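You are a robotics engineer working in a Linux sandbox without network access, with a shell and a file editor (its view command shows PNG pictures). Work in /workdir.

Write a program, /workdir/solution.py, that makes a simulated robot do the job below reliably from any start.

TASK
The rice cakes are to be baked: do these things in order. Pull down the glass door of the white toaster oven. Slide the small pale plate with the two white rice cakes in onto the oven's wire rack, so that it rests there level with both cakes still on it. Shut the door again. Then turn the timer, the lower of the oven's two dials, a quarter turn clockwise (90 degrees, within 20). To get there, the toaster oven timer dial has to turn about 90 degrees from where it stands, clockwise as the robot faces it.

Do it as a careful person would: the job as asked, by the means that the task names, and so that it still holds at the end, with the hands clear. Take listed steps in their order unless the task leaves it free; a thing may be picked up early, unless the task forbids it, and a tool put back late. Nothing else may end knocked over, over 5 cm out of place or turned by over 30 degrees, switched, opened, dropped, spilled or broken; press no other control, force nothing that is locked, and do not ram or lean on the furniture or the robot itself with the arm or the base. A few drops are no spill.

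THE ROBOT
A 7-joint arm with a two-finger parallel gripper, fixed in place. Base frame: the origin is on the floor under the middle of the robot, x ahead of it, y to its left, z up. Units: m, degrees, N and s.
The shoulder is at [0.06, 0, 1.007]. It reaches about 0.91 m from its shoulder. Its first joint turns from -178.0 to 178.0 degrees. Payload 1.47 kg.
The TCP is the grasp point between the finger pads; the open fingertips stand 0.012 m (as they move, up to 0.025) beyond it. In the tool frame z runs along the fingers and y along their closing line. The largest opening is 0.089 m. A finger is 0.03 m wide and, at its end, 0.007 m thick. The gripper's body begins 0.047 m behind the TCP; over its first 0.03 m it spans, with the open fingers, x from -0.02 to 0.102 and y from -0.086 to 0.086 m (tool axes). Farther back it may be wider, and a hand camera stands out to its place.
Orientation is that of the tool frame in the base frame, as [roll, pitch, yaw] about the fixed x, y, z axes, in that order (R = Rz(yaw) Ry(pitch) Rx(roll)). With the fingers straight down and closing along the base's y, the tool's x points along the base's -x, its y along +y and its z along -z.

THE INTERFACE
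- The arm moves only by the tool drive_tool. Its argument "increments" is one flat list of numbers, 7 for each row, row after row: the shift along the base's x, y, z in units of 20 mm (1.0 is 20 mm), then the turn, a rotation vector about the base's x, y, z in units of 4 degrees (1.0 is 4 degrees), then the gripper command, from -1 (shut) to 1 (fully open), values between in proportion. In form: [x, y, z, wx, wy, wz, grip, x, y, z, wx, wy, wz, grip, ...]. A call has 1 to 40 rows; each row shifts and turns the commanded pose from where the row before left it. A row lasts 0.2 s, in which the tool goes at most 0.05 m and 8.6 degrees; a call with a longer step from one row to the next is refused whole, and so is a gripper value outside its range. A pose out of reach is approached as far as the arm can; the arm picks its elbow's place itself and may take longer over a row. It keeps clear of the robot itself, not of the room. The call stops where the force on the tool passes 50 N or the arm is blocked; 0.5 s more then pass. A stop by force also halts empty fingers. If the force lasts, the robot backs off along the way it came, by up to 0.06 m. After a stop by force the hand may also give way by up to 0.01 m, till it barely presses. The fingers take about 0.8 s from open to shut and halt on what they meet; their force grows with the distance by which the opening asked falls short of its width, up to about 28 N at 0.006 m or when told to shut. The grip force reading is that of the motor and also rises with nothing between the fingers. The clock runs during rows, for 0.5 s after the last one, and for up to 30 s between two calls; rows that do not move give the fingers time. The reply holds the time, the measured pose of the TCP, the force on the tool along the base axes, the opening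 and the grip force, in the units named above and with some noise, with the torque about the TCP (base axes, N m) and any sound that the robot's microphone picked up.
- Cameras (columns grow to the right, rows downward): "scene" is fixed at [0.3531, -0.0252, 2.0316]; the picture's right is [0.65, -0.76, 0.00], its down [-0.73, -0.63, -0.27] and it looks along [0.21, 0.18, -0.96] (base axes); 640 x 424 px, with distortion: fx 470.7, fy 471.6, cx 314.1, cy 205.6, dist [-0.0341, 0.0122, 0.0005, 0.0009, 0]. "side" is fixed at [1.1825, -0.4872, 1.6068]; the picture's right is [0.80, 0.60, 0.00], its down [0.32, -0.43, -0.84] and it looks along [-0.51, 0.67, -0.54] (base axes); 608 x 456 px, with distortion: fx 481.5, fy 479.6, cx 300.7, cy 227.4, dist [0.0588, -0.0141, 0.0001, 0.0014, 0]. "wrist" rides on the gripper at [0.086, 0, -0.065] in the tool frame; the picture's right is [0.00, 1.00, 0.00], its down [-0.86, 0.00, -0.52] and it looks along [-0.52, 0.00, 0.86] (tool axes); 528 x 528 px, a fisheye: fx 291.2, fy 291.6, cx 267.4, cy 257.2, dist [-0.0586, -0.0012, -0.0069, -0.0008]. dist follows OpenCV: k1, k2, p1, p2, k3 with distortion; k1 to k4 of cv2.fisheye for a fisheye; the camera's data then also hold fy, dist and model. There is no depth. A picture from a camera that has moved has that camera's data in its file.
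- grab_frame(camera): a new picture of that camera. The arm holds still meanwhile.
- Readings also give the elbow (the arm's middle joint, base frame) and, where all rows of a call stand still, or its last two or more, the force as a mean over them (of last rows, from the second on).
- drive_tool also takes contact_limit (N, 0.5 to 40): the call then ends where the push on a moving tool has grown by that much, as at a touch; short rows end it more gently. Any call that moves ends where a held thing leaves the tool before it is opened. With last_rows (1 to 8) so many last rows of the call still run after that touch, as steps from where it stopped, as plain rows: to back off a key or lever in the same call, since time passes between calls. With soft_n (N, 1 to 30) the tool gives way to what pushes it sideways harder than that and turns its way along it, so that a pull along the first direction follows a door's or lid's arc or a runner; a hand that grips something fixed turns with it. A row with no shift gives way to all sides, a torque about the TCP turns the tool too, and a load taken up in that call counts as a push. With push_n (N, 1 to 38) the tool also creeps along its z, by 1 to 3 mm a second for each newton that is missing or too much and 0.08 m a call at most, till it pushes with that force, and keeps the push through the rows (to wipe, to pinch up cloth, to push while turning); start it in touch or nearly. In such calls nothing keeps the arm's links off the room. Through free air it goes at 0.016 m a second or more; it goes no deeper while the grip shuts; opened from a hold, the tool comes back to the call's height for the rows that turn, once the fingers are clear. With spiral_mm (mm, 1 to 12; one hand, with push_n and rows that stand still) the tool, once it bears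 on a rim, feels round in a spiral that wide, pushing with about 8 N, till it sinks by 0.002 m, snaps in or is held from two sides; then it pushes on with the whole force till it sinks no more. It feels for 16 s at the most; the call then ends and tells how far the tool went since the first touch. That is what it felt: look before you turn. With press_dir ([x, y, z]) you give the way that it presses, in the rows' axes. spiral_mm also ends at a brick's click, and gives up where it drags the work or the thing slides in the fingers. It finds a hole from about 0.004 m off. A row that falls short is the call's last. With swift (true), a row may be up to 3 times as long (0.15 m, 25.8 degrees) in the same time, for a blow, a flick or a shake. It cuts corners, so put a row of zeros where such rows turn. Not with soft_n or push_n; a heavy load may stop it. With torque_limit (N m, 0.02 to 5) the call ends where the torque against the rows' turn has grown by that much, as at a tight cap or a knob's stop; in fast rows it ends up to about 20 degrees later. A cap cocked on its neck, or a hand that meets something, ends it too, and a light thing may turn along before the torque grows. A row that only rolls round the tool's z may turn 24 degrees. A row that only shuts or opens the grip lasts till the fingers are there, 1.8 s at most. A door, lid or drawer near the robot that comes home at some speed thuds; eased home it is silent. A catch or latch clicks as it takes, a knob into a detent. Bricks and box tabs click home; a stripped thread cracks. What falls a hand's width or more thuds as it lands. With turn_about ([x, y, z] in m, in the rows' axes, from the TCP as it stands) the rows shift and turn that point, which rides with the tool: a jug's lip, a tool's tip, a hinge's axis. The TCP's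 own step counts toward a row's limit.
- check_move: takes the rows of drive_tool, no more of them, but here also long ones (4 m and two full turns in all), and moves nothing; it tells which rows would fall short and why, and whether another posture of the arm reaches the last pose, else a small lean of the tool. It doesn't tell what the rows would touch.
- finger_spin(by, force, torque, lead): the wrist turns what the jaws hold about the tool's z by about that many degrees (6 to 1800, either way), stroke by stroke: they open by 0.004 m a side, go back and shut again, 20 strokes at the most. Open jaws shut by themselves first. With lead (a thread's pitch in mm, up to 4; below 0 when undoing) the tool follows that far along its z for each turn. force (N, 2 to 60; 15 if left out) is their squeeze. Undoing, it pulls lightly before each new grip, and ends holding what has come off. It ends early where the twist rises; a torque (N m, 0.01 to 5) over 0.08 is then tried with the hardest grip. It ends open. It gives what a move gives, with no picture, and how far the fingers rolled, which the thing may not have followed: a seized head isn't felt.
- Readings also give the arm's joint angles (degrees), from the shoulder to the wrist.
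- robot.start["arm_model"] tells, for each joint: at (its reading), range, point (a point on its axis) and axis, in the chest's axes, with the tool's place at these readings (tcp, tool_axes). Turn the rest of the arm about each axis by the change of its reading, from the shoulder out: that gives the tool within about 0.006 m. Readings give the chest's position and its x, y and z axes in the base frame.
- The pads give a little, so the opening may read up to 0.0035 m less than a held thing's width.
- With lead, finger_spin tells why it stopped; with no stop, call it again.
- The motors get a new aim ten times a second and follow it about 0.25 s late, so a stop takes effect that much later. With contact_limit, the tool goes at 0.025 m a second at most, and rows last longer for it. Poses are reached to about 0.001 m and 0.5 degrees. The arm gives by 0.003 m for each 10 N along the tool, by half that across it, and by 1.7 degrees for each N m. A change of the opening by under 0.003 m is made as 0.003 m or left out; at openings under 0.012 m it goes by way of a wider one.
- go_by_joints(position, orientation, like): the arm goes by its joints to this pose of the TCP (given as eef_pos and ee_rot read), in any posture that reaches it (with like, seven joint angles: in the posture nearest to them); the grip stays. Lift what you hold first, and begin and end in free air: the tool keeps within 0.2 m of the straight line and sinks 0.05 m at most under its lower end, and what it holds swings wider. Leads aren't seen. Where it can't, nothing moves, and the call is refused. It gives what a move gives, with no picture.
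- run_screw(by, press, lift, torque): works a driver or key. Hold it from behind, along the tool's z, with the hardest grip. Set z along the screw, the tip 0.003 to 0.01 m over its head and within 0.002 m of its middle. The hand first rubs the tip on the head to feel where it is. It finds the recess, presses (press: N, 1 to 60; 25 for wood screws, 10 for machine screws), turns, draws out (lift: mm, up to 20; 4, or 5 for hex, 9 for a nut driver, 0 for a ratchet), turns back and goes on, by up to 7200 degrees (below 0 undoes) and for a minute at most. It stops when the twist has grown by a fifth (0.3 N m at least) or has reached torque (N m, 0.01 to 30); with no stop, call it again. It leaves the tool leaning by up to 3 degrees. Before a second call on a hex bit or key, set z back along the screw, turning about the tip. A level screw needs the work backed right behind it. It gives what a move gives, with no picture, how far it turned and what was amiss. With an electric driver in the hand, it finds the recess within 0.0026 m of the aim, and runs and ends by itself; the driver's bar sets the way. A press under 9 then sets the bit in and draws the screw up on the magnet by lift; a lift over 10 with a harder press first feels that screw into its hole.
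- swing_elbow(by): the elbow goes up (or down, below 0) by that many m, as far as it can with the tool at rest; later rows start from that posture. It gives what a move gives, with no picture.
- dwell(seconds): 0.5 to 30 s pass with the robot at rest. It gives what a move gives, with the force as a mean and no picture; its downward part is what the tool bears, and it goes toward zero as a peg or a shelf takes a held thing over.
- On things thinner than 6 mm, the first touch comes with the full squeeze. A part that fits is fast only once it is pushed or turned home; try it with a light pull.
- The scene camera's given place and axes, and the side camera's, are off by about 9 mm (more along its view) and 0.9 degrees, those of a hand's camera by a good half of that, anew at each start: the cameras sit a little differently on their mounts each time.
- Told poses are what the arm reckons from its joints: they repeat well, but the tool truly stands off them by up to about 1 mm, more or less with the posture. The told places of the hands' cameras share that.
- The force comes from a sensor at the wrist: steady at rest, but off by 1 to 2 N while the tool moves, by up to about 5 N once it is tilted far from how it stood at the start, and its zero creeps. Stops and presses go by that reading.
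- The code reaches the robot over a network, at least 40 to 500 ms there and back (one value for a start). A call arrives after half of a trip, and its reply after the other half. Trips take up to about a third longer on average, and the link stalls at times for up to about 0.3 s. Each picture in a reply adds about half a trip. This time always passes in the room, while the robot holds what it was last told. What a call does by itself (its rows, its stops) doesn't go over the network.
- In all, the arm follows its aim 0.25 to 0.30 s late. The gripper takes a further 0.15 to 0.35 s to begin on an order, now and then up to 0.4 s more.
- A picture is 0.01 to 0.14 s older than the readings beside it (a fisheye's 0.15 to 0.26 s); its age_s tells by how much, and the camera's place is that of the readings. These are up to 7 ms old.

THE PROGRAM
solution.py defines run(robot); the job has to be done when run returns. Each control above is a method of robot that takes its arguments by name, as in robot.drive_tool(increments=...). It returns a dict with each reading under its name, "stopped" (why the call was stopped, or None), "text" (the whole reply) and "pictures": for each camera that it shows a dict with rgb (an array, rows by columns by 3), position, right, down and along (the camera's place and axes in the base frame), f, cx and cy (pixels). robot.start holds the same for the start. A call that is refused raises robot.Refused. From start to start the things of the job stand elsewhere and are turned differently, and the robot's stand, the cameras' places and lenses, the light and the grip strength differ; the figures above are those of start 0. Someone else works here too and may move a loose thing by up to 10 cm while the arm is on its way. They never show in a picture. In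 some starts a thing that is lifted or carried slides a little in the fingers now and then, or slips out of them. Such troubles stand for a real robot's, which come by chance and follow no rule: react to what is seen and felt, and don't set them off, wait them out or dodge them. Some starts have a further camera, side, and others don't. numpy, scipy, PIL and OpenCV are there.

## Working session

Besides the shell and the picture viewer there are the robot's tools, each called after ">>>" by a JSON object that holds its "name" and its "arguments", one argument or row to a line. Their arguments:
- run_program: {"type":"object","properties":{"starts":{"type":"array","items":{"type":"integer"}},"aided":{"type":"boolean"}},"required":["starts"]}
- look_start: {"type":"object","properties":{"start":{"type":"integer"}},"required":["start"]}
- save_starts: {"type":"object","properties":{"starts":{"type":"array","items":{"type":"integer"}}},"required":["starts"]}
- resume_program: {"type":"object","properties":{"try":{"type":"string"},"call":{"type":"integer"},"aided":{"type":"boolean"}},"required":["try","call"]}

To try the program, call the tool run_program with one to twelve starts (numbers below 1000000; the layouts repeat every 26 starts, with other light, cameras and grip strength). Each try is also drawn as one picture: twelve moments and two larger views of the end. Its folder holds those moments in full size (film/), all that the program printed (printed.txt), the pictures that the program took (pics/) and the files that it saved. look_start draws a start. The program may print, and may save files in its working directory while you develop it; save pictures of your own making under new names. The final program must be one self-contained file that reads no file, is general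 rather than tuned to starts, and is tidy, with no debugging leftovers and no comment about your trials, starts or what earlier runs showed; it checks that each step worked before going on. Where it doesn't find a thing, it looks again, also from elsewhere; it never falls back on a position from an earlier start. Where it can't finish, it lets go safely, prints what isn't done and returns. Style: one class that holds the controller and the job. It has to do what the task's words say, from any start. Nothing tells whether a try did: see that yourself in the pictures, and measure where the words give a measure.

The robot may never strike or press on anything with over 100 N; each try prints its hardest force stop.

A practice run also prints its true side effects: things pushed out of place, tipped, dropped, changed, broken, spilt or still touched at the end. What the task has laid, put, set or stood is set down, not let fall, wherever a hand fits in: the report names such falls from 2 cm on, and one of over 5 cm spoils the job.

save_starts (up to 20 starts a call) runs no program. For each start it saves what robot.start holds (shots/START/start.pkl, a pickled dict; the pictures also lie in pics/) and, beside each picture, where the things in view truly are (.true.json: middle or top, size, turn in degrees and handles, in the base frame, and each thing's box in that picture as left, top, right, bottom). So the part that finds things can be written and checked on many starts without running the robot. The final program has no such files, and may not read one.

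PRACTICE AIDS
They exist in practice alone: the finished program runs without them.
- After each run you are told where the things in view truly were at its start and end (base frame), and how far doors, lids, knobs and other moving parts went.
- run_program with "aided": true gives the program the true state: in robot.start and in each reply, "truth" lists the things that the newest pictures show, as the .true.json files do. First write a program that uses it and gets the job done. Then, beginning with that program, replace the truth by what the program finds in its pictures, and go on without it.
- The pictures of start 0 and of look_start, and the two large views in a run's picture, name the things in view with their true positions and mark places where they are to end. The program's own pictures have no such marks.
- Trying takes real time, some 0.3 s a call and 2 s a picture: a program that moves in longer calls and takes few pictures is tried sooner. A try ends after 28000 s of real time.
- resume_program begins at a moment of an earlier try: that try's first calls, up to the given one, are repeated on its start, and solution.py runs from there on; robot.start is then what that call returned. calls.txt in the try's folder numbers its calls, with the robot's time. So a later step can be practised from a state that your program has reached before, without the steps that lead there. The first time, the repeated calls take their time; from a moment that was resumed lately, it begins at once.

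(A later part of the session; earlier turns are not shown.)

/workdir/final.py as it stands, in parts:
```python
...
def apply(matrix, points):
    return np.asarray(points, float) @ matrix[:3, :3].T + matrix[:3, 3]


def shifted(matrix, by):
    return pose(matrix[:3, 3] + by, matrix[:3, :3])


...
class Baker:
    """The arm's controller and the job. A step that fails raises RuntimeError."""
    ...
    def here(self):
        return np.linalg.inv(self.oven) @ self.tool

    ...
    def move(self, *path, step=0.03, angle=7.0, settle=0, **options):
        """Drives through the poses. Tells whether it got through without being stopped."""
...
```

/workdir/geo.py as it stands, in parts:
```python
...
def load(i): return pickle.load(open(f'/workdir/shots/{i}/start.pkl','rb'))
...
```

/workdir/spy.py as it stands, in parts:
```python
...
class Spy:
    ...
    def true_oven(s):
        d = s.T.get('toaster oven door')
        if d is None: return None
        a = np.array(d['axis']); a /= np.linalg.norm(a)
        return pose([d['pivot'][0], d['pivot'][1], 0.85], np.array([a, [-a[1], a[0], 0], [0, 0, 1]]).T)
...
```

```bash
cd /workdir && for i in 3 4; do echo "#### $i"; sed -E 's/ q=\[[^]]*\]//' runs/016_start$i/log.txt | grep -v "go_by" | grep -v "^   plan" | sed -n '/==  put the plate/,$p' | grep -vE "find_plate|reach_plate|search|WAY" | cut -c1-260 | head -62; done
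```

```text
#### 3
==  put the plate on the rack
   fit [293.6  84.    0. ] [0. 0. 0.] support 1.0
   fit [293.8  83.5   0. ] [0. 0. 0.] support 1.0
   fit [293.6  82.3   0. ] [0. 0. 0.] support 1.0
80 load_plate:drive t=110.1 L=[293.3 -33.6  53.1] F=[1.4 0.8 0.1] T=[-9.9 12.7 17. ] o=20.5 
81 load_plate:drive t=112.4 L=[294.   -2.3  29.3] F=[1.5 0.5 0.6] T=[-9.9 14.2 19. ] o=20.5 
82 load_plate:drive t=113.8 L=[294.1  -2.3  29.6] F=[2.2 0.9 0.7] T=[11.4 29.7  7. ] o=3.3 
84 load_plate:grab_ wrist TRUE door 88.0 plate [293.4  82.7  13. ] tilt 1 dial 0.0
85 load_plate:drive t=116.9 L=[303.8  -5.1  44.5] F=[ 1.6  0.7 -3.3] T=[-35.3  12.8  20. ] o=3.3 
87 check_hold:grab_ wrist TRUE door 88.0 plate [302.6  80.6  28. ] tilt 1 dial 0.0
   fit [303.   80.8  16.4] [-0.1 -0.4 -0. ] support 0.98
88 load_plate:drive t=120.2 L=[303.5 -86.2  85.5] F=[ 1.7  0.8 -0.2] T=[-3.5 14.9 23. ] o=0.0 stopped in row 5: the held thing left the tool; the commanded pose is now the measured one
90 check_hold:grab_ wrist TRUE door 88.0 plate [301.9  38.9  12. ] tilt 0 dial 0.0
91 let_go:drive t=123.0 L=[303.1 -86.6  85.4] F=[1.6 0.8 0. ] T=[-6.3 13.4 20. ] o=14.1 
92 let_go:drive t=127.2 L=[ 302.9 -145.7   96.5] F=[1.5 0.9 0. ] T=[-7.  12.7 19. ] o=14.1 
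93 let_go:drive t=128.7 L=[ 302.8 -225.5  185.3] F=[ 2.2  1.1 -0.2] T=[-5.6 18.4 28. ] o=14.1 
==  put the plate on the rack False
==  put the plate on the rack
   fit [301.9  40.4   0. ] [0. 0. 0.] support 1.0
   fit [302.2  40.    0. ] [0. 0. 0.] support 0.98
   fit [302.5  38.9   0. ] [0. 0. 0.] support 1.0
109 load_plate:drive t=149.1 L=[301.9 -77.1  53.3] F=[1.3 0.6 0. ] T=[-6.3 12.  15. ] o=20.0 
110 load_plate:drive t=151.4 L=[302.8 -46.3  29.6] F=[ 1.7  0.6 -0.2] T=[-2.1 14.9 20. ] o=20.0 
111 load_plate:drive t=153.0 L=[302.7 -46.3  29.6] F=[ 1.8  0.7 -0.1] T=[ 9.9 24.  15. ] o=3.3 
113 load_plate:grab_ wrist TRUE door 88.0 plate [301.9  38.9  12. ] tilt 0 dial 0.0
114 load_plate:drive t=156.0 L=[312.4 -49.5  44.3] F=[ 1.3  0.7 -3.4] T=[-33.2  10.7  16. ] o=3.3 
116 check_hold:grab_ wrist TRUE door 88.0 plate [311.1  36.8  27. ] tilt 1 dial 0.0
   fit [311.2  39.3  14.3] [-0.1  0.2  0.1] support 1.0
117 load_plate:drive t=159.4 L=[ 312.3 -138.7  100.7] F=[1.3 0.9 0.1] T=[-8.5 11.3 17. ] o=0.0 stopped in row 6: the held thing left the tool; the commanded pose is now the measured one
119 check_hold:grab_ wrist TRUE door 88.0 plate [311.8 -14.8  12. ] tilt 0 dial 0.0
120 let_go:drive t=162.2 L=[ 312.  -138.9  100.7] F=[ 1.6  0.8 -0.1] T=[-5.6 12.7 19. ] o=14.1 
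121 let_go:drive t=166.4 L=[ 312.  -199.2  111.8] F=[ 1.5  0.8 -0.3] T=[-4.2 12.7 19. ] o=14.1 
122 let_go:drive t=167.9 L=[ 311.3 -279.   200.3] F=[1.9 0.6 0.1] T=[-7. 17. 25.] o=14.1 
==  put the plate on the rack False
==  put the plate on the rack
   fit [312.3 -13.7   0. ] [0. 0. 0.] support 1.0
   fit [312.5 -13.8   0. ] [0. 0. 0.] support 1.0
   fit [312.9 -14.3   0. ] [0. 0. 0.] support 1.0
138 load_plate:drive t=187.0 L=[ 312.9 -131.4   53.3] F=[1.4 1.  0.1] T=[-10.6  12.   17. ] o=20.0 
139 load_plate:drive t=189.4 L=[313.  -99.6  29.4] F=[ 1.4  0.7 -0.1] T=[-5.6 12.7 17. ] o=20.0 
140 load_plate:drive t=190.9 L=[312.9 -99.6  29.6] F=[ 1.3  0.6 -0.1] T=[ 9.2 13.4 15. ] o=3.3 
142 load_plate:grab_ wrist TRUE door 88.0 plate [312.5 -14.1  12. ] tilt 0 dial 0.0
143 load_plate:drive t=193.9 L=[ 322.7 -103.    45.1] F=[ 1.5  0.8 -3.5] T=[-34.6  13.5  20. ] o=3.3 
145 check_hold:grab_ wrist TRUE door 88.0 plate [322.4 -17.   28. ] tilt 1 dial 0.0
   fit [323.2 -13.3  15.2] [0.1 0.1 0.1] support 0.96
146 load_plate:drive t=197.1 L=[ 321.7 -161.4   97.9] F=[ 1.   0.7 -0.2] T=[-4.2  9.9 15. ] o=0.0 heard: thud, thud stopped in row 5: the held thing left the tool; the commanded pose is now the measured one
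148 check_hold:grab_ wrist TRUE door 88.0 plate [1028.8 -497.1 -818. ] tilt 22 dial 0.0
149 let_go:drive t=199.9 L=[ 321.7 -161.4   97.9] F=[ 1.6  0.8 -0.3] T=[-3.5 13.4 19. ] o=14.1 
150 let_go:drive t=204.1 L=[ 322.1 -221.7  108.4] F=[1.4 1.  0. ] T=[-8.5 12.7 18. ] o=14.1 
151 let_go:drive t=205.6 L=[ 321.1 -301.9  197.8] F=[1.6 0.7 0.5] T=[-12.7  14.2  20. ] o=14.1 
==  put the plate on the rack False
#### 4
==  put the plate on the rack
   fit [300.  137.4   0. ] [0. 0. 0.] support 1.0
   fit [299.2 138.2   0. ] [0. 0. 0.] support 0.87
   fit [299.1 138.9   0. ] [0. 0. 0.] support 0.78
85 load_plate:drive t=106.7 L=[300.3  22.6  53.8] F=[0.5 0.6 0.1] T=[-5.  3.  8.] o=20.4 
86 load_plate:drive t=108.9 L=[300.2  54.6  30.4] F=[0.6 0.1 1.3] T=[ 0. -2.  3.] o=19.9 
87 load_plate:drive t=110.3 L=[299.7  54.7  30.4] F=[ 0.2 -0.4  1.6] T=[37.   2.1 11. ] o=6.0 
89 load_plate:grab_ wrist TRUE door 88.0 plate [300. 141.  13.] tilt 1 dial 0.0
90 load_plate:drive t=112.9 L=[310.   50.9  44.9] F=[ 0.2  0.9 -3.7] T=[-32.    0.9   5. ] o=6.0 
92 check_hold:grab_ wrist TRUE door 88.0 plate [310. 138.  29.] tilt 1 dial 0.0
   fit [309.  135.3  18.1] [-0.6  0.4 -0. ] support 0.81
93 load_plate:drive t=122.6 L=[ -40.6 -164.5  149.7] F=[ 0.1  0.8 -3.1] T=[-34.    0.9   5. ] o=9.1 
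95 check_hold:grab_ wrist TRUE door 88.0 plate [-41. -77. 109.] tilt 18 dial 0.0
96 let_go:drive t=125.8 L=[ -39.9 -164.6  148. ] F=[ 0.2  0.4 -0.3] T=[1. 0. 4.] o=13.7 
97 let_go:drive t=129.8 L=[ -38.2 -224.8  157.4] F=[-0.1  0.6 -0.4] T=[ 0. -1.  1.] o=13.7 
98 let_go:drive t=131.2 L=[ -38.5 -305.   247. ] F=[0.2 0.6 0. ] T=[-3.  1.  4.] o=13.7 
==  put the plate on the rack False
==  put the plate on the rack
   fit [578.3 263.5   0. ] [0. 0. 0.] support 0.28
   fit [401.2 408.4   0. ] [0. 0. 0.] support 0.21
   fit [797.7 331.2   0. ] [0. 0. 0.] support 0.19
==  put the plate on the rack False
==  put the plate on the rack
   fit [577.4 262.9   0. ] [0. 0. 0.] support 0.24
   fit [154.2  77.8   0. ] [0. 0. 0.] support 0.15
   fit [762.4 221.5   0. ] [0. 0. 0.] support 0.22
==  put the plate on the rack False
```

```bash
cd /workdir && ls runs/016_start4/pics runs/016_start3/pics | tr '\n' ' ' | sed 's/[0-9]*_[a-z]*.json//g'; python - <<'E'
import pickle
from PIL import Image
W=Image.new('RGB',(528*4,528*2))
for r,(i,ns) in enumerate(((4,(84,89,92,95)),(3,(79,84,87,90)))):
    D=pickle.load(open(f'/workdir/runs/016_start{i}/shots.pkl','rb'))['shots']
    for c,n in enumerate(ns):
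        s=min(D,key=lambda s:abs(s['n']-n)); W.paste(Image.fromarray(s['picture']['rgb']),(c*528,r*528))
W.save('/workdir/pics/m1.png')
E
```

```text
runs/016_start3/pics:  000_scene.png  000_side.png  000_wrist.png  002_scene.png  004_wrist.png  006_side.png  016_wrist.png  022_wrist.png  032_wrist.png  042_wrist.png  075_wrist.png  084_wrist.png  091_wrist.png  095_wrist.png  101_wrist.png  104_wrist.png  108_wrist.png  119_wrist.png  126_wrist.png  129_wrist.png  135_wrist.png  139_wrist.png  142_wrist.png  152_wrist.png  159_wrist.png  163_wrist.png  168_wrist.png  171_wrist.png  175_wrist.png  runs/016_start4/pics:  000_scene.png  000_side.png  000_wrist.png  002_scene.png  004_wrist.png  006_side.png  016_wrist.png  025_wrist.png  033_wrist.png  043_wrist.png  069_wrist.png  081_wrist.png  096_wrist.png  100_wrist.png  106_wrist.png  109_wrist.png  113_wrist.png  135_wrist.png  143_wrist.png  148_wrist.png  155_wrist.png  163_wrist.png  168_wrist.png 
```

View /workdir/pics/m1.png

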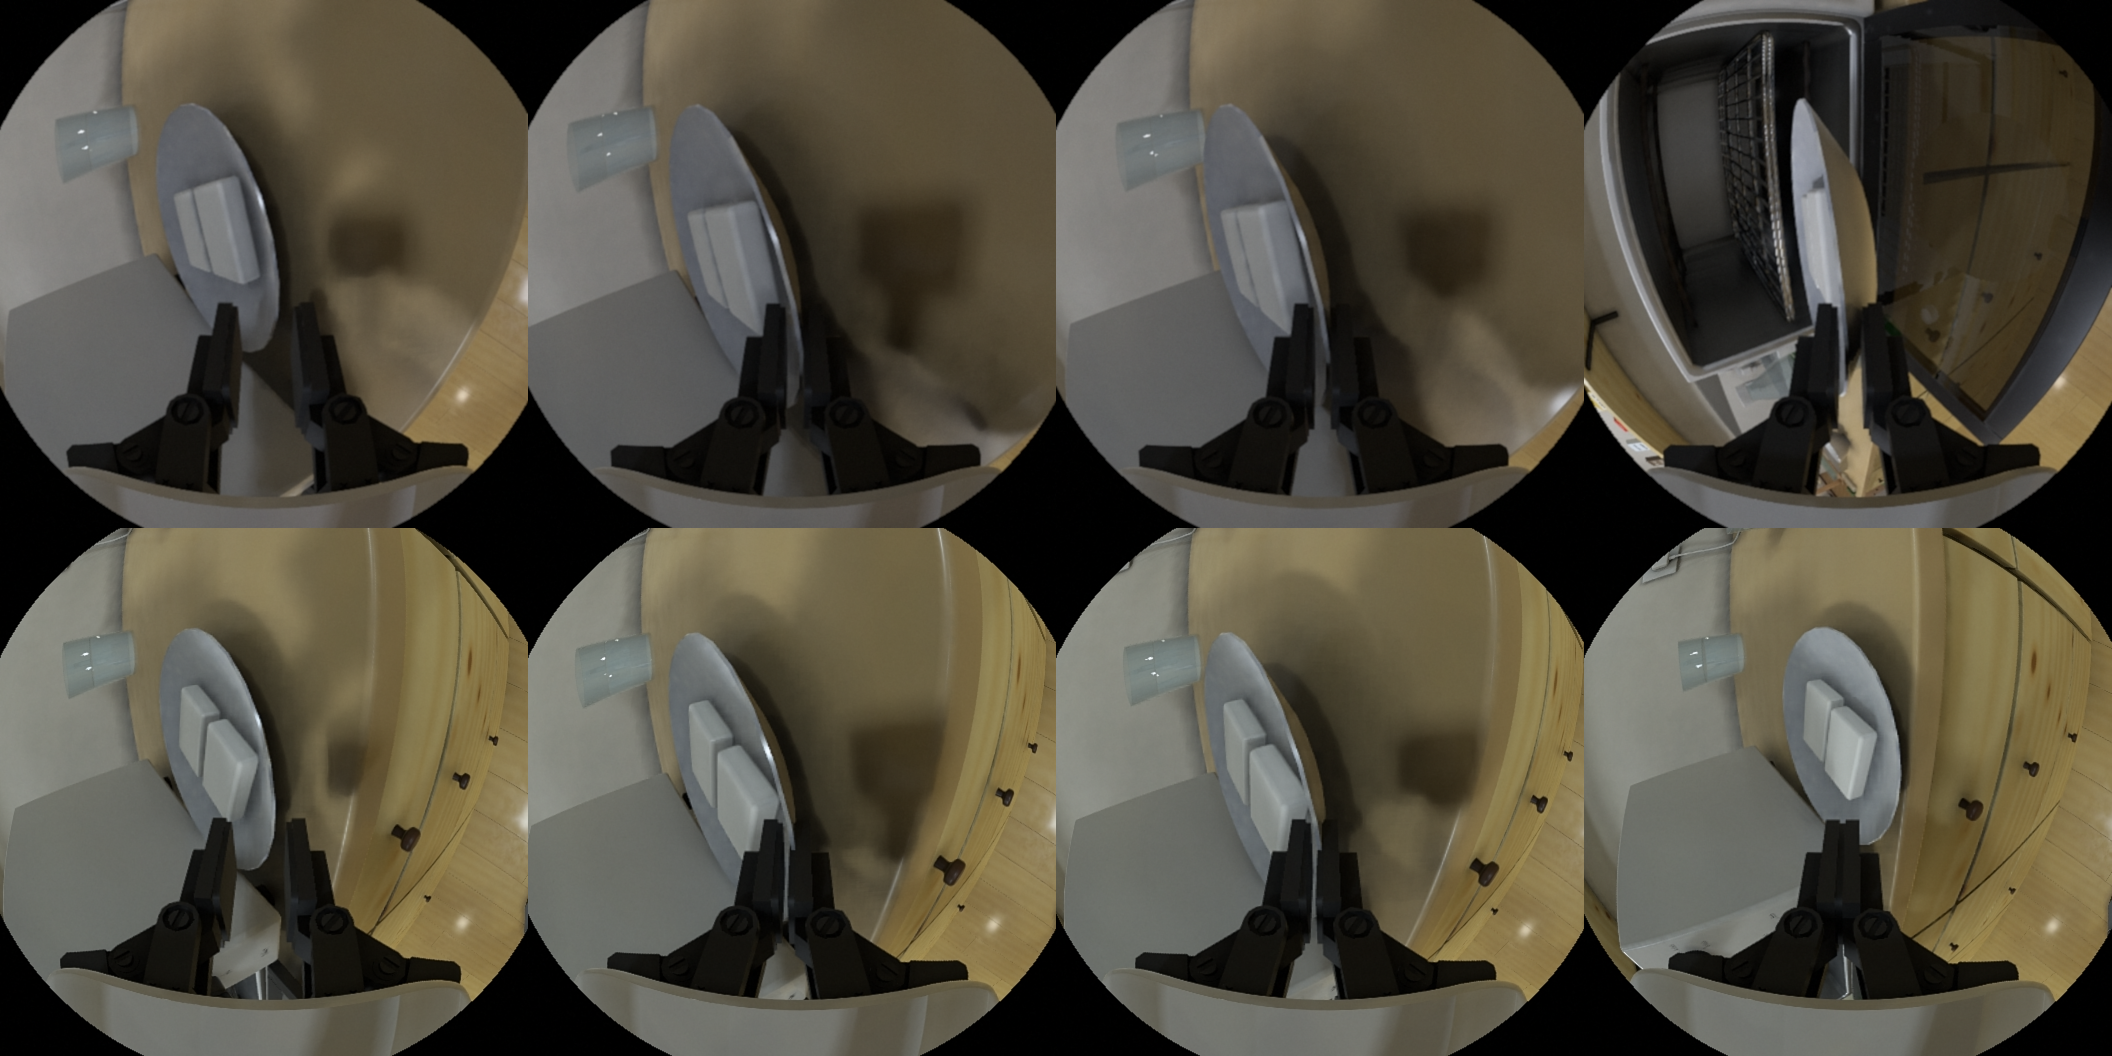

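```bash
cd /workdir && sed -n 92,106p runs/016_start3/calls.txt; sed -n 98,112p runs/016_start4/calls.txt | tr '\n' ';'; for i in 1 2 8 13; do grep -E "load_plate|check_hold" runs/016_start$i/log.txt | sed -E 's/ q=\[[^]]*\]//; s/door 88.0 //; s/dial 0.0//' | sed -n '3,9p' | cut -c1-120; echo; done
cat > body.py <<'E'
def run(robot):
    spy = Spy(robot); b = Baker(spy); b.oven = spy.true_oven(); b.grip = -1; I = np.linalg.inv(b.oven)
    def tell(tag):
        spy.grab_frame(camera='wrist'); p = spy.T['small plate']; c = apply(I, p['centre'])
        print(tag, b.reply['time'], 'tcp', b.here[:3, 3] * 1000, 'rel', (c - b.here[:3, 3]) * 1000, 'tilt', p['tilt'], 'o', round(b.reply['opening'] * 1000, 1), 'g', b.reply['gripper_force'], b.reply['stopped'])
    tell('0'); h = b.here
    for k in range(1, 13):
        b.move(shifted(h, np.array([0, -0.21, 0.104]) / 0.234 * 0.008 * k)); tell(k)
        if b.reply['opening'] < 0.001: break
E
cat final.py spy.py body.py > solution.py
```

```text
92 127.2 s drive_tool
93 128.7 s drive_tool
94 130.9 s go_by_joints
95 132.2 s go_by_joints
96 134.2 s go_by_joints
97 134.4 s check_move
98 135.6 s dwell
99 135.8 s grab_frame
100 137.5 s drive_tool
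101 139.0 s go_by_joints
102 140.2 s go_by_joints
103 140.4 s check_move
104 141.6 s dwell
105 141.8 s grab_frame
106 146.4 s drive_tool
98 131.2 s drive_tool;99 132.6 s go_by_joints;100 133.8 s go_by_joints;101 135.1 s go_by_joints;102 136.3 s go_by_joints;103 137.5 s go_by_joints;104 138.7 s go_by_joints;105 139.9 s go_by_joints;106 141.1 s go_by_joints;107 142.3 s go_by_joints;108 144.1 s go_by_joints;109 145.5 s go_by_joints;110 146.6 s go_by_joints;111 148.0 s go_by_joints;112 148.0 s check_move;77 load_plate:drive t=99.4 L=[376.4  54.4  30.1] F=[0.3 1.7 1.7] T=[ 31.8 -24.8  28. ] o=5.3 
79 load_plate:grab_ wrist TRUE plate [400.9 133.6  14. ] tilt 2 
80 load_plate:drive t=102.1 L=[386.6  50.7  44.4] F=[ 0.6  0.1 -3.7] T=[-27.6  12.1  10. ] o=5.3 
82 check_hold:grab_ wrist TRUE plate [412.2 129.4  27. ] tilt 4 
83 load_plate:drive t=112.1 L=[ -44.8 -169.4  151.1] F=[ 0.8  0.4 -3.6] T=[-32.5   7.1  14. ] o=5.3 
85 check_hold:grab_ wrist TRUE plate [-38.2 -86.3 136. ] tilt 1 
86 load_plate:drive t=122.2 L=[-44.5  28.3 148.7] F=[ 0.4  0.3 -3.2] T=[-36.1   5.   10. ] o=5.3 

74 load_plate:drive t=100.0 L=[334.6  17.1  30.1] F=[-0.3  1.6  2.5] T=[  7.1 -11.3  13. ] o=3.1 
76 load_plate:grab_ wrist TRUE plate [334.5 101.1  13. ] tilt 1 
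77 load_plate:drive t=102.7 L=[344.6  13.8  44.5] F=[ 0.8  0.7 -2.7] T=[-48.1  14.    1. ] o=3.1 
79 check_hold:grab_ wrist TRUE plate [345.8  98.3  29. ] tilt 1 
80 load_plate:drive t=111.6 L=[ -43.4 -165.4  154.5] F=[ 0.8  0.4 -2.7] T=[-47.4  14.7   2. ] o=3.7 
82 check_hold:grab_ wrist TRUE plate [-43.8 -77.8 130. ] tilt 4 
83 load_plate:drive t=121.3 L=[-43.5  27.5 155.8] F=[ 0.8  0.4 -2.6] T=[-49.5  15.4   3. ] o=3.7 

87 load_plate:drive t=136.4 L=[446.   -2.5  30.4] F=[1.6 1.1 2.1] T=[ 38.1  24.2 -18. ] o=4.8 
89 load_plate:grab_ wrist TRUE plate [444.8  82.7  14. ] tilt 3 
90 load_plate:drive t=140.2 L=[455.4  -5.8  44. ] F=[ 0.3 -0.3 -3.7] T=[-23.3   3.5   2. ] o=4.8 
92 check_hold:grab_ wrist TRUE plate [453.3  79.9  27. ] tilt 5 
93 load_plate:drive t=151.2 L=[ -22.  -173.2  150. ] F=[ 0.1  0.  -3.5] T=[-28.3   5.6   4. ] o=3.3 
94 load_plate:drive t=152.3 L=[ -37.1 -167.   149.6] F=[ 0.1 -0.1 -3.7] T=[-26.9   1.3   2. ] o=3.3 
96 check_hold:grab_ wrist TRUE plate [-36.1 -72.8 133. ] tilt 3 

113 load_plate:drive t=183.6 L=[397.9  43.5  31. ] F=[0.4 2.1 2.6] T=[ 36.7  24.1 -20. ] o=4.8 
115 load_plate:grab_ wrist TRUE plate [393.2 131.5  14. ] tilt 2 
116 load_plate:drive t=187.0 L=[406.9  39.7  44.4] F=[-0.4  0.4 -3.1] T=[-35.3  -5.7  -6. ] o=4.8 
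118 check_hold:grab_ wrist TRUE plate [400.9 128.   27. ] tilt 4 
119 load_plate:drive t=197.7 L=[ -38.5 -170.3  151.5] F=[-0.5  0.4 -3.1] T=[-33.2  -3.6  -4. ] o=3.2 
121 check_hold:grab_ wrist TRUE plate [-41.7 -77.1 133. ] tilt 2 
122 load_plate:drive t=209.1 L=[-42.2  24.6 153.5] F=[-0.7  0.7 -3.5] T=[-34.6  -6.4  -9. ] o=3.2 
```

>>> {"name": "resume_program", "arguments": {
  "try": "016_start3",
  "call": 87,
  "aided": true
}}

```text
start 3: the program ran to its end; ended at 136 s after 25 calls; force stops 0; side effects: mochi plate is still touched; picture: runs/017_start3/film.png
truly, at the start (base frame, m): toaster oven door middle [0.564, 0.336, 0.988], turned to -0.0 degrees (shut 0.0, open 88.0); small plate middle [0.858, 0.16, 0.862], turned -157.0 degrees; toaster oven timer dial middle [0.703, 0.178, 0.94], turned to 0.0 degrees (shut 0.0, open 270.0); bottle cap middle [0.403, 0.545, 1.045], turned -45.0 degrees
truly, at the end (base frame, m): toaster oven door middle [0.482, 0.254, 0.876], turned to 88.0 degrees (shut 0.0, open 88.0); small plate middle [0.8, 0.088, 0.891], turned -159.0 degrees; toaster oven timer dial middle [0.703, 0.178, 0.94], turned to 0.0 degrees (shut 0.0, open 270.0); hard rice cake middle [0.787, 0.089, 0.894], turned -159.0 degrees; hard rice cake middle [0.825, 0.098, 0.881], turned -159.0 degrees; toaster oven temperature dial middle [0.703, 0.178, 1.035], turned to 0.0 degrees (shut 0.0, open 270.0); seasoning drawer middle [0.849, 0.256, 0.718], slid to 0.0 (shut 0.0, open 0.328); rice measuring cup middle [1.107, 0.033, 0.883], turned -45.0 degrees
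truly, parts that move: toaster oven door turns from 0 (shut) to 88 (open) degrees: -0 at the start, -0 to 88 on the way, 88 at the end; toaster oven timer dial turns from 0 (shut) to 270 (open) degrees: 0 at the start, 0 to 0 on the way, 0 at the end; toaster oven temperature dial turns from 0 (shut) to 270 (open) degrees: 0 at the start, 0 to 0 on the way, 0 at the end; seasoning drawer slides from 0 (shut) to 328 (open) mm: 0 at the start, 0 to 0 on the way, 0 at the end; kitchen timer minute key slides from 0 (shut) to 2 (open) mm: -0 at the start, -0 to -0 on the way, -0 at the end; snack drawer slides from 0 (shut) to 328 (open) mm: 0 at the start, 0 to 0 on the way, 0 at the end
0 118.3 tcp [303.5  -4.4  45.2] rel [ -0.8  85.  -17.2] tilt 1 o 3.3 g 25.7 None
1 119.7 tcp [303.  -11.7  48.6] rel [ -1.1  84.5 -16.6] tilt 1 o 3.3 g 25.3 None
2 121.1 tcp [303.1 -18.2  51.8] rel [ -1.1  84.  -16.8] tilt 1 o 3.3 g 25.8 None
3 122.5 tcp [303.4 -26.4  55.7] rel [ -1.5  85.1 -16.7] tilt 1 o 3.3 g 25.5 None
4 124.6 tcp [303.3 -33.1  60.3] rel [ -0.   84.7 -35.3] tilt 13 o 4.8 g 25.8 None
5 126.0 tcp [303.5 -40.4  65. ] rel [ -0.1  85.  -35. ] tilt 12 o 4.8 g 26.1 None
6 128.1 tcp [303.1 -47.2  67.3] rel [ -0.4  85.4 -34.3] tilt 12 o 4.8 g 26.9 None
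7 129.3 tcp [303.  -54.5  70. ] rel [ -1.1  84.9 -34. ] tilt 12 o 4.8 g 26.3 None
8 130.6 tcp [303.3 -61.5  74.8] rel [ -0.7  84.1 -34.8] tilt 12 o 4.8 g 27.1 None
9 131.8 tcp [302.6 -69.2  78. ] rel [  0.1  84.8 -35. ] tilt 12 o 4.8 g 25.9 None
10 133.2 tcp [303.4 -77.   81.8] rel [ -0.8  82.7 -49.8] tilt 23 o 5.5 g 8.3 None
11 134.5 tcp [302.7 -83.2  84.1] rel [  0.6  81.1 -49.1] tilt 23 o 5.5 g 26.7 None
12 135.8 tcp [303.8 -90.9  89.7] rel [ -0.5  81.7 -48.7] tilt 23 o 5.5 g 27.3 None
```

```bash
cd /workdir && cat -n final.py | sed -n 1,330p
```

```text
     1	"""Bakes the rice cakes: opens the toaster oven, puts the plate in, shuts it and sets the timer.
     2	
     3	The job is worked out in the oven's frame: its origin lies on the counter under the door's hinge,
     4	x runs along the hinge to the right, y into the oven and z up. Units are m, degrees and N.
     5	Things are found by laying their outlines over the pictures.
     6	"""
     7	import cv2
     8	import numpy as np
     9	from scipy import ndimage
    10	from scipy.optimize import least_squares
    11	from scipy.spatial.transform import Rotation
    12	
    13	X, Y, Z = np.eye(3)
    14	ATTEMPTS = 3
    15	
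    16	# The oven and the room around it.
    17	HINGE = np.array([0.0, 0.0, 0.022])
    18	DOOR_OPEN = 88.0
    19	BAR = np.array([-0.042, -0.044, 0.228])
    20	RACK = np.array([-0.042, 0.12, 0.112])  # where the plate is to stand
    21	TIMER = np.array([0.1715, -0.0186, 0.09])  # the middle of the dial's face
    22	OVEN_BOX = ((-0.215, -0.03, 0.0), (0.21, 0.32, 0.26))
    23	ROOM_BOXES = [OVEN_BOX,
    24	              ((-3.0, -0.055, -1.0), (3.0, 1.0, 0.0)),  # the counter and its knobs
    25	              ((-3.0, -0.02, 0.0), (-0.215, 1.0, 0.35)),  # what stands on it, left and right
    26	              ((0.62, -0.02, 0.0), (3.0, 1.0, 0.3)),
    27	              ((-3.0, 0.1, 0.55), (3.0, 1.0, 2.0))]  # the wall's shelves
    28	CLUTTER_BOX = ((-3.0, -0.03, 0.0), (3.0, 1.0, 0.04))  # low things, the plate among them
    29	
    30	# The plate, from the middle of its foot.
    31	NEAR_RIM = np.array([0.0, -0.083, 0.0225])
    32	WALL_SLOPE = 34.0
    33	
    34	# The robot: balls that cover the hand (tool frame), and its stand (base frame).
    35	FULL_OPENING = 0.089
    36	FINGER_LENGTH = 0.0245
    37	HAND_BALLS = np.array([[0, 0, -0.25, 0.05], [0, 0, -0.19, 0.045], [0, 0, -0.12, 0.045], [0.09, 0, -0.08, 0.025],
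    38	                       [0, 0.045, -0.03, 0.05], [0, -0.045, -0.03, 0.05]])
    39	STAND_BOX = ((-0.14, -0.13, 0.0), (0.165, 0.22, 0.74))
    40	MAST_BOX = ((-0.12, 0.15, 0.0), (-0.07, 0.2, 2.0))
    41	MOUNT_SPREAD = np.array([0.005, 0.005, 0.01, 0.5, 0.5, 0.5])
    42	
    43	# Where the hand camera looks from, what it looks at, and its rolls in order of preference.
    44	OVEN_VIEWS = [((0.0, -0.29, 0.35), (0.0, 0.0, 0.14), (0, 45, -45, 90, -90)),
    45	              ((-0.14, -0.25, 0.3), (0.0, 0.0, 0.14), (-90, 90, -45, 45, 0)),
    46	              ((0.22, -0.25, 0.28), (0.0, 0.0, 0.14), (90, -90, 45, -45, 0)),
    47	              ((0.15, -0.2, 0.2), TIMER, (0, -45, 45))]
    48	PLATE_VIEWS = [((0.4, -0.1, 0.3), (0.42, 0.12, 0.0), (90, 45, 0, -45, -90)),
    49	               ((0.33, -0.08, 0.4), (0.36, 0.2, 0.0), (0, 45, -45, 90, -90)),
    50	               ((0.48, -0.15, 0.38), (0.6, 0.12, 0.0), (0, 45, -45, 90, -90))]
    51	
    52	
    53	def turn(axis, degrees):
    54	    return Rotation.from_euler(axis, degrees, degrees=True).as_matrix()
    55	
    56	
    57	def pose(position, rotation=np.eye(3)):
    58	    matrix = np.eye(4)
    59	    matrix[:3, :3], matrix[:3, 3] = rotation, position
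    60	    return matrix
    61	
    62	
    63	def nudge(change):
    64	    """The pose for a shift and a rotation vector (degrees), or one for each row of them."""
    65	    matrix = np.tile(np.eye(4), change.shape[:-1] + (1, 1))
    66	    matrix[..., :3, :3] = Rotation.from_rotvec(change[..., 3:], degrees=True).as_matrix()
    67	    matrix[..., :3, 3] = change[..., :3]
    68	    return matrix
    69	
    70	
    71	def apply(matrix, points):
    72	    return np.asarray(points, float) @ matrix[:3, :3].T + matrix[:3, 3]
    73	
    74	
    75	def shifted(matrix, by):
    76	    return pose(matrix[:3, 3] + by, matrix[:3, :3])
    77	
    78	
    79	def backed(matrix, distance):
    80	    return shifted(matrix, -distance * matrix[:3, 2])
    81	
    82	
    83	def upright(foot, yaw):
    84	    return pose(foot, turn("z", yaw))
    85	
    86	
    87	def tilt(matrix):
    88	    return np.degrees(np.arccos(min(1.0, matrix[2, 2])))
    89	
    90	
    91	def facing(pitch, yaw=0.0, roll=0.0):
    92	    """Tool axes that point at the oven, pitched down and yawed left; at roll 90 the camera is on the right."""
    93	    return turn("z", yaw) @ turn("x", -pitch) @ np.column_stack([Z, X, Y]) @ turn("z", roll)
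    94	
    95	
    96	def between(start, end):
    97	    """The shift and the rotation vector (degrees) that lead from one pose to another."""
    98	    rotation = Rotation.from_matrix(end[:3, :3] @ start[:3, :3].T)
    99	    return end[:3, 3] - start[:3, 3], rotation.as_rotvec(degrees=True)
   100	
   101	
   102	def divided(start, path, step, angle):
   103	    """The path in even steps that are no longer than step and angle."""
   104	    poses = []
   105	    for end in path:
   106	        shift, rotation = between(start, end)
   107	        count = int(max(1, np.ceil(max(np.linalg.norm(shift) / step, np.linalg.norm(rotation) / angle) - 1e-6)))
   108	        for part in np.arange(1, count + 1) / count:
   109	            turned = Rotation.from_rotvec(part * rotation, degrees=True).as_matrix()
   110	            poses.append(pose(start[:3, 3] + part * shift, turned @ start[:3, :3]))
   111	        start = end
   112	    return poses
   113	
   114	
   115	def box_distance(points, box):
   116	    beyond = np.maximum(np.array(box[0]) - points, points - np.array(box[1]))
   117	    return np.linalg.norm(np.maximum(beyond, 0), axis=-1) + np.minimum(beyond.max(axis=-1), 0)
   118	
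   119	
   120	def door_box(angle):
   121	    corners = HINGE + np.array([(-0.215, 0.012, 0), (0, 0.012, 0.23), (0.13, -0.05, 0.23)]) @ turn("x", angle).T
   122	    return corners.min(axis=0), corners.max(axis=0)
   123	
   124	
   125	def segment_distance(points, start, end):
   126	    span = end - start
   127	    part = np.clip(((points - start) * span).sum(-1) / (span * span).sum(-1), 0, 1)
   128	    return np.linalg.norm(points - start - part[..., None] * span, axis=-1)
   129	
   130	
   131	def camera_pose(picture):
   132	    axes = np.column_stack([picture[axis] for axis in ("right", "down", "along")])
   133	    return pose(picture["position"], Rotation.from_matrix(axes).as_matrix())
   134	
   135	
   136	def strongest_rise(image, pixels, normals, reach):
   137	    """How far from each pixel, along its normal, the image brightens most, and by how much."""
   138	    steps = np.arange(-reach, reach + 0.01, 0.25)
   139	    places = pixels[:, None] + steps[:, None] * normals[:, None]
   140	    dark, light = (ndimage.map_coordinates(image, (places + side * normals[:, None]).T[::-1], order=1).T
   141	                   for side in (-1, 1))
   142	    rise = (light - dark) / (light + dark + 30)
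   143	    offsets = steps[rise.argmax(axis=1)]
   144	    return offsets, rise.max(axis=1) * (np.abs(offsets) < reach)
   145	
   146	
   147	def line(start, end, bright, face, count):
   148	    """Part of an outline. Each row: a point, the edge's direction, its bright side and the side it is seen from."""
   149	    along = np.subtract(end, start)
   150	    return np.stack(np.broadcast_arrays(np.linspace(start, end, count), along / np.linalg.norm(along), bright, face), 1)
   151	
   152	
   153	def ring(centre, radius, axis, count, face=None):
   154	    """The outline of a dark knob, or of a bright disc that is seen from the side named by face."""
   155	    angles = np.arange(count)[:, None] * 2 * np.pi / count
   156	    outward = np.cos(angles) * X + np.sin(angles) * np.cross(axis, X)
   157	    sides = (outward, outward) if face is None else (-outward, face)
   158	    return np.stack(np.broadcast_arrays(centre + radius * outward, np.cross(axis, outward), *sides), 1)
   159	
   160	
   161	OVEN_BODY = np.vstack([line((-0.19, 0, 0.255), (0.108, 0, 0.255), Y, Z, 8),
   162	                       line((-0.21, 0.04, 0.255), (-0.21, 0.28, 0.255), X, Z, 5),
   163	                       line((0.208, 0.04, 0.255), (0.208, 0.28, 0.255), -X, Z, 5),
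   164	                       line((-0.18, 0.31, 0.255), (0.178, 0.31, 0.255), -Y, Z, 6),
   165	                       line((0.128, 0, 0.05), (0.128, 0, 0.23), X, -Y, 5),
   166	                       line((-0.21, 0, 0.05), (-0.21, 0, 0.23), -X, -Y, 4),
   167	                       line((-0.18, 0, 0.02), (0.098, 0, 0.02), -Z, -Y, 4)])
   168	OVEN_FRONT = np.vstack([line((-0.2, 0.0139, 0.2416), (0.117, 0.0139, 0.2416), Z, Z, 40),
   169	                        line((0.1337, -0.0009, 0.035), (0.1337, -0.0009, 0.24), X, -X, 30),
   170	                        line((0.133, -0.0028, 0.035), (0.133, -0.0028, 0.24), X, X, 30),
   171	                        line((-0.2039, -0.0062, 0.035), (-0.2039, -0.0062, 0.24), -X, X, 20),
   172	                        line((0.14, -0.0028, 0.0158), (0.2, -0.0028, 0.0158), Z, Z, 10),
   173	                        ring((0.1715, -0.0067, 0.0904), 0.0148, Y, 24),
   174	                        ring((0.1715, -0.0067, 0.1851), 0.0148, Y, 24)])
   175	OPEN_FINGERS = np.vstack([edge for side in (-1, 1) for edge in (
   176	    line((-0.011, side * 0.0444, 0.0101), (0.011, side * 0.0444, 0.0101), Z, X, 8),
   177	    line((-0.0144, side * 0.0444, -0.015), (-0.0144, side * 0.0444, 0.006), -X, X, 8),
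   178	    line((0.015, side * 0.0517, -0.002), (0.015, side * 0.0517, 0.007), side * Y, X, 8))])
   179	PLATE_RIM = ring((0, 0, 0.0222), 0.0848, Z, 72, face=Z)
   180	TIMER_MARK = np.vstack([line((side * 0.0013, -0.0134, 0.005), (side * 0.0013, -0.0134, 0.013), -side * X, -Y, 9)
   181	                        for side in (-1, 1)])
   182	
   183	
   184	class Baker:
   185	    """The arm's controller and the job. A step that fails raises RuntimeError."""
   186	
   187	    def __init__(self, robot):
   188	        self.robot = robot
   189	        self.random = np.random.default_rng(0)
   190	        self.read(robot.start)
   191	        self.aim = self.tool
   192	        self.grip = 1.0
   193	        model = robot.start["arm_model"]
   194	        chest = pose(robot.start["chest position"], np.array(robot.start["chest axes"]).T)
   195	        self.rest_joints = np.array(model["at"])
   196	        self.rest_tool = chest @ pose(model["tcp"], np.array(model["tool_axes"]).T)
   197	        self.joint_range = np.array(model["range"]).T
   198	        self.joint_points = apply(chest, model["point"])
   199	        axes = np.array(model["axis"]) @ chest[:3, :3].T
   200	        self.joint_axes = axes / np.linalg.norm(axes, axis=1, keepdims=True)
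   201	        self.mount = np.linalg.inv(self.tool) @ camera_pose(robot.start["pictures"]["wrist"])
   202	        self.mount_error = np.eye(4)
   203	        self.oven = np.eye(4)
   204	        self.dead_ends = []  # postures that the arm refused, or could not go on from
   205	        self.door = self.door_goal = 0.0
   206	        self.hold = None  # the tool's pose in the frame of the plate that it holds
   207	        self.timer_goal = None
   208	
   209	    # ---- The job ----
   210	
   211	    def run(self):
   212	        steps = [("find the oven", self.find_oven),
   213	                 ("open the door", lambda: self.swing_door(DOOR_OPEN)),
   214	                 ("put the plate on the rack", self.load_plate),
   215	                 ("shut the door", lambda: self.swing_door(0.0)),
   216	                 ("turn the timer", self.set_timer)]
   217	        for index, (name, step) in enumerate(steps):
   218	            if not any(self.attempt(name, step) for _ in range(ATTEMPTS)):
   219	                print("Not done: %s." % ", ".join(name for name, _ in steps[index:]))
   220	                return
   221	        print("The rice cakes are in the oven, the door is shut and the timer is set.")
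   222	
   223	    def attempt(self, name, step):
   224	        try:
   225	            step()
   226	        except (RuntimeError, self.robot.Refused) as trouble:
   227	            print("Could not %s: %s." % (name, trouble))
   228	            return False
   229	        return True
   230	
   231	    # ---- Moving ----
   232	
   233	    def read(self, reply):
   234	        self.reply = reply
   235	        self.tool = pose(reply["eef_pos"], turn("xyz", reply["ee_rot"]))
   236	        self.joints = np.array(reply["joint angles"], float)
   237	
   238	    @property
   239	    def here(self):
   240	        return np.linalg.inv(self.oven) @ self.tool
   241	
   242	    def rows(self, poses):
   243	        """The increments that lead from the commanded pose through poses of the base frame."""
   244	        increments = []
   245	        for start, end in zip([self.aim] + poses, poses):
   246	            shift, rotation = between(start, end)
   247	            increments += [*(shift / 0.02), *(rotation / 4), self.grip]
   248	        return [float(number) for number in increments]
   249	
   250	    def move(self, *path, step=0.03, angle=7.0, settle=0, **options):
   251	        """Drives through the poses. Tells whether it got through without being stopped."""
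   252	        poses = divided(self.aim, [self.oven @ goal for goal in path], step, angle)
   253	        poses += poses[-1:] * settle
   254	        for first in range(0, len(poses), 40):
   255	            part = poses[first:first + 40]
   256	            self.read(self.robot.drive_tool(increments=self.rows(part), **options))
   257	            if self.reply["stopped"] or np.linalg.norm(between(self.tool, part[-1])[0]) > 0.015:
   258	                self.aim = self.tool
   259	                return False
   260	            self.aim = part[-1]
   261	        return True
   262	
   263	    def travel(self, *path, **options):
   264	        if not self.move(*path, **options):
   265	            raise RuntimeError("the arm did not get through (%s)" % (self.reply["stopped"] or "it fell short"))
   266	
   267	    def jaws(self, opening):
   268	        self.grip = float(np.clip(2 * opening / FULL_OPENING - 1, -1, 1))
   269	        self.read(self.robot.drive_tool(increments=[0.0] * 6 + [self.grip]))
   270	        return self.reply["opening"]
   271	
   272	    def take(self, thing, least, most):
   273	        if not least < self.jaws(0.0) < most:
   274	            raise RuntimeError("the %s is not between the fingers" % thing)
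   275	
   276	    # ---- Choosing the arm's posture ----
   277	
   278	    def kinematics(self, joints):
   279	        """For each row of joint angles: the tool's pose, and a point on each joint's axis and that axis."""
   280	        count = len(joints)
   281	        rotation, shift = np.tile(np.eye(3), (count, 1, 1)), np.zeros((count, 3))
   282	        points, axes = [], []
   283	        for point, axis, angles in zip(self.joint_points, self.joint_axes, np.radians(joints - self.rest_joints).T):
   284	            points.append(rotation @ point + shift)
   285	            axes.append(rotation @ axis)
   286	            cross = np.cross(np.eye(3), axis)
   287	            sine, cosine = np.sin(angles)[:, None, None], np.cos(angles)[:, None, None]
   288	            rotation = rotation @ (np.eye(3) + sine * cross + (1 - cosine) * (cross @ cross))
   289	            shift = points[-1] - rotation @ point
   290	        tool = np.tile(np.eye(4), (count, 1, 1))
   291	        tool[:, :3, :3] = rotation @ self.rest_tool[:3, :3]
   292	        tool[:, :3, 3] = rotation @ self.rest_tool[:3, 3] + shift
   293	        return tool, np.stack(points, 1), np.stack(axes, 1)
   294	
   295	    def follow(self, joints, goal, rounds):
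   296	        """Leads postures to a pose by the least joint motion, as the arm does. Also gives how far they miss it."""
   297	        for _ in range(rounds):
   298	            tool, points, axes = self.kinematics(joints)
   299	            twist = Rotation.from_matrix(goal[:3, :3] @ tool[:, :3, :3].transpose(0, 2, 1)).as_rotvec()
   300	            error = np.hstack([goal[:3, 3] - tool[:, :3, 3], 0.2 * twist])
   301	            columns = np.concatenate([np.cross(axes, tool[:, None, :3, 3] - points), 0.2 * axes], axis=2)
   302	            normal = columns.transpose(0, 2, 1) @ columns + 3e-5 * np.eye(6)
   303	            change = (columns @ np.linalg.solve(normal, error[..., None]))[..., 0]
   304	            change /= np.maximum(1, np.abs(change).max(axis=1, keepdims=True) / 0.4)
   305	            joints = np.clip(joints + np.degrees(change), *self.joint_range)
   306	        return joints, np.linalg.norm(error, axis=1)
   307	
   308	    def leeway(self, joints, with_hand=False):
   309	        """How far postures keep from the room, the robot itself and the joints' limits: 1 is ample, 0 is none."""
   310	        tool, points, axes = self.kinematics(joints)
   311	        shoulder, elbow, wrist = points[:, 0], points[:, 3], points[:, 4]
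   312	        forearm = wrist - 0.34 * axes[:, 4]
   313	        hand = [tool[:, :3, 3] + tool[:, :3, :3] @ offset for offset in HAND_BALLS[:, :3]]
   314	        balls = np.stack([elbow, forearm, (forearm + wrist) / 2, wrist, *hand], 1)
   315	        radii = np.r_[0.09, 0.06, 0.07, 0.07, HAND_BALLS[:, 3]]
   316	        count = len(radii) if with_hand else 5
   317	        by_oven = apply(np.linalg.inv(self.oven), balls[:, :count])
   318	        boxes = ROOM_BOXES + [door_box(self.door), CLUTTER_BOX if with_hand else door_box(self.door_goal)]
   319	        gaps = [box_distance(by_oven, box) - radii[:count] for box in boxes]
   320	        gaps += [box_distance(balls, box) - radii for box in (STAND_BOX, MAST_BOX)]
   321	        gaps.append(box_distance((shoulder + 2 * elbow)[:, None] / 3, MAST_BOX) - 0.07)
   322	        for end in (shoulder - 0.27 * Z, points[:, 2]):
   323	            gaps.append(segment_distance(balls[:, 3:], shoulder[:, None], end[:, None]) - 0.06 - radii[3:])
   324	        motor = shoulder + 0.06 * axes[:, 1]
   325	        gaps.append(np.linalg.norm(balls[:, 2:] - motor[:, None], axis=2) - 0.08 - radii[2:])
   326	        limits = np.minimum(joints - self.joint_range[0], self.joint_range[1] - joints) / [20, 20, 20, 12, 20, 20, 20]
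   327	        shunned = [np.abs(joints - posture).max(axis=1) / 30 for posture in self.dead_ends]
   328	        return np.minimum.reduce([np.hstack(gaps).min(axis=1) / 0.05, limits.min(axis=1), *shunned])
   329	
   330	    def rate_path(self, joints, path):
```

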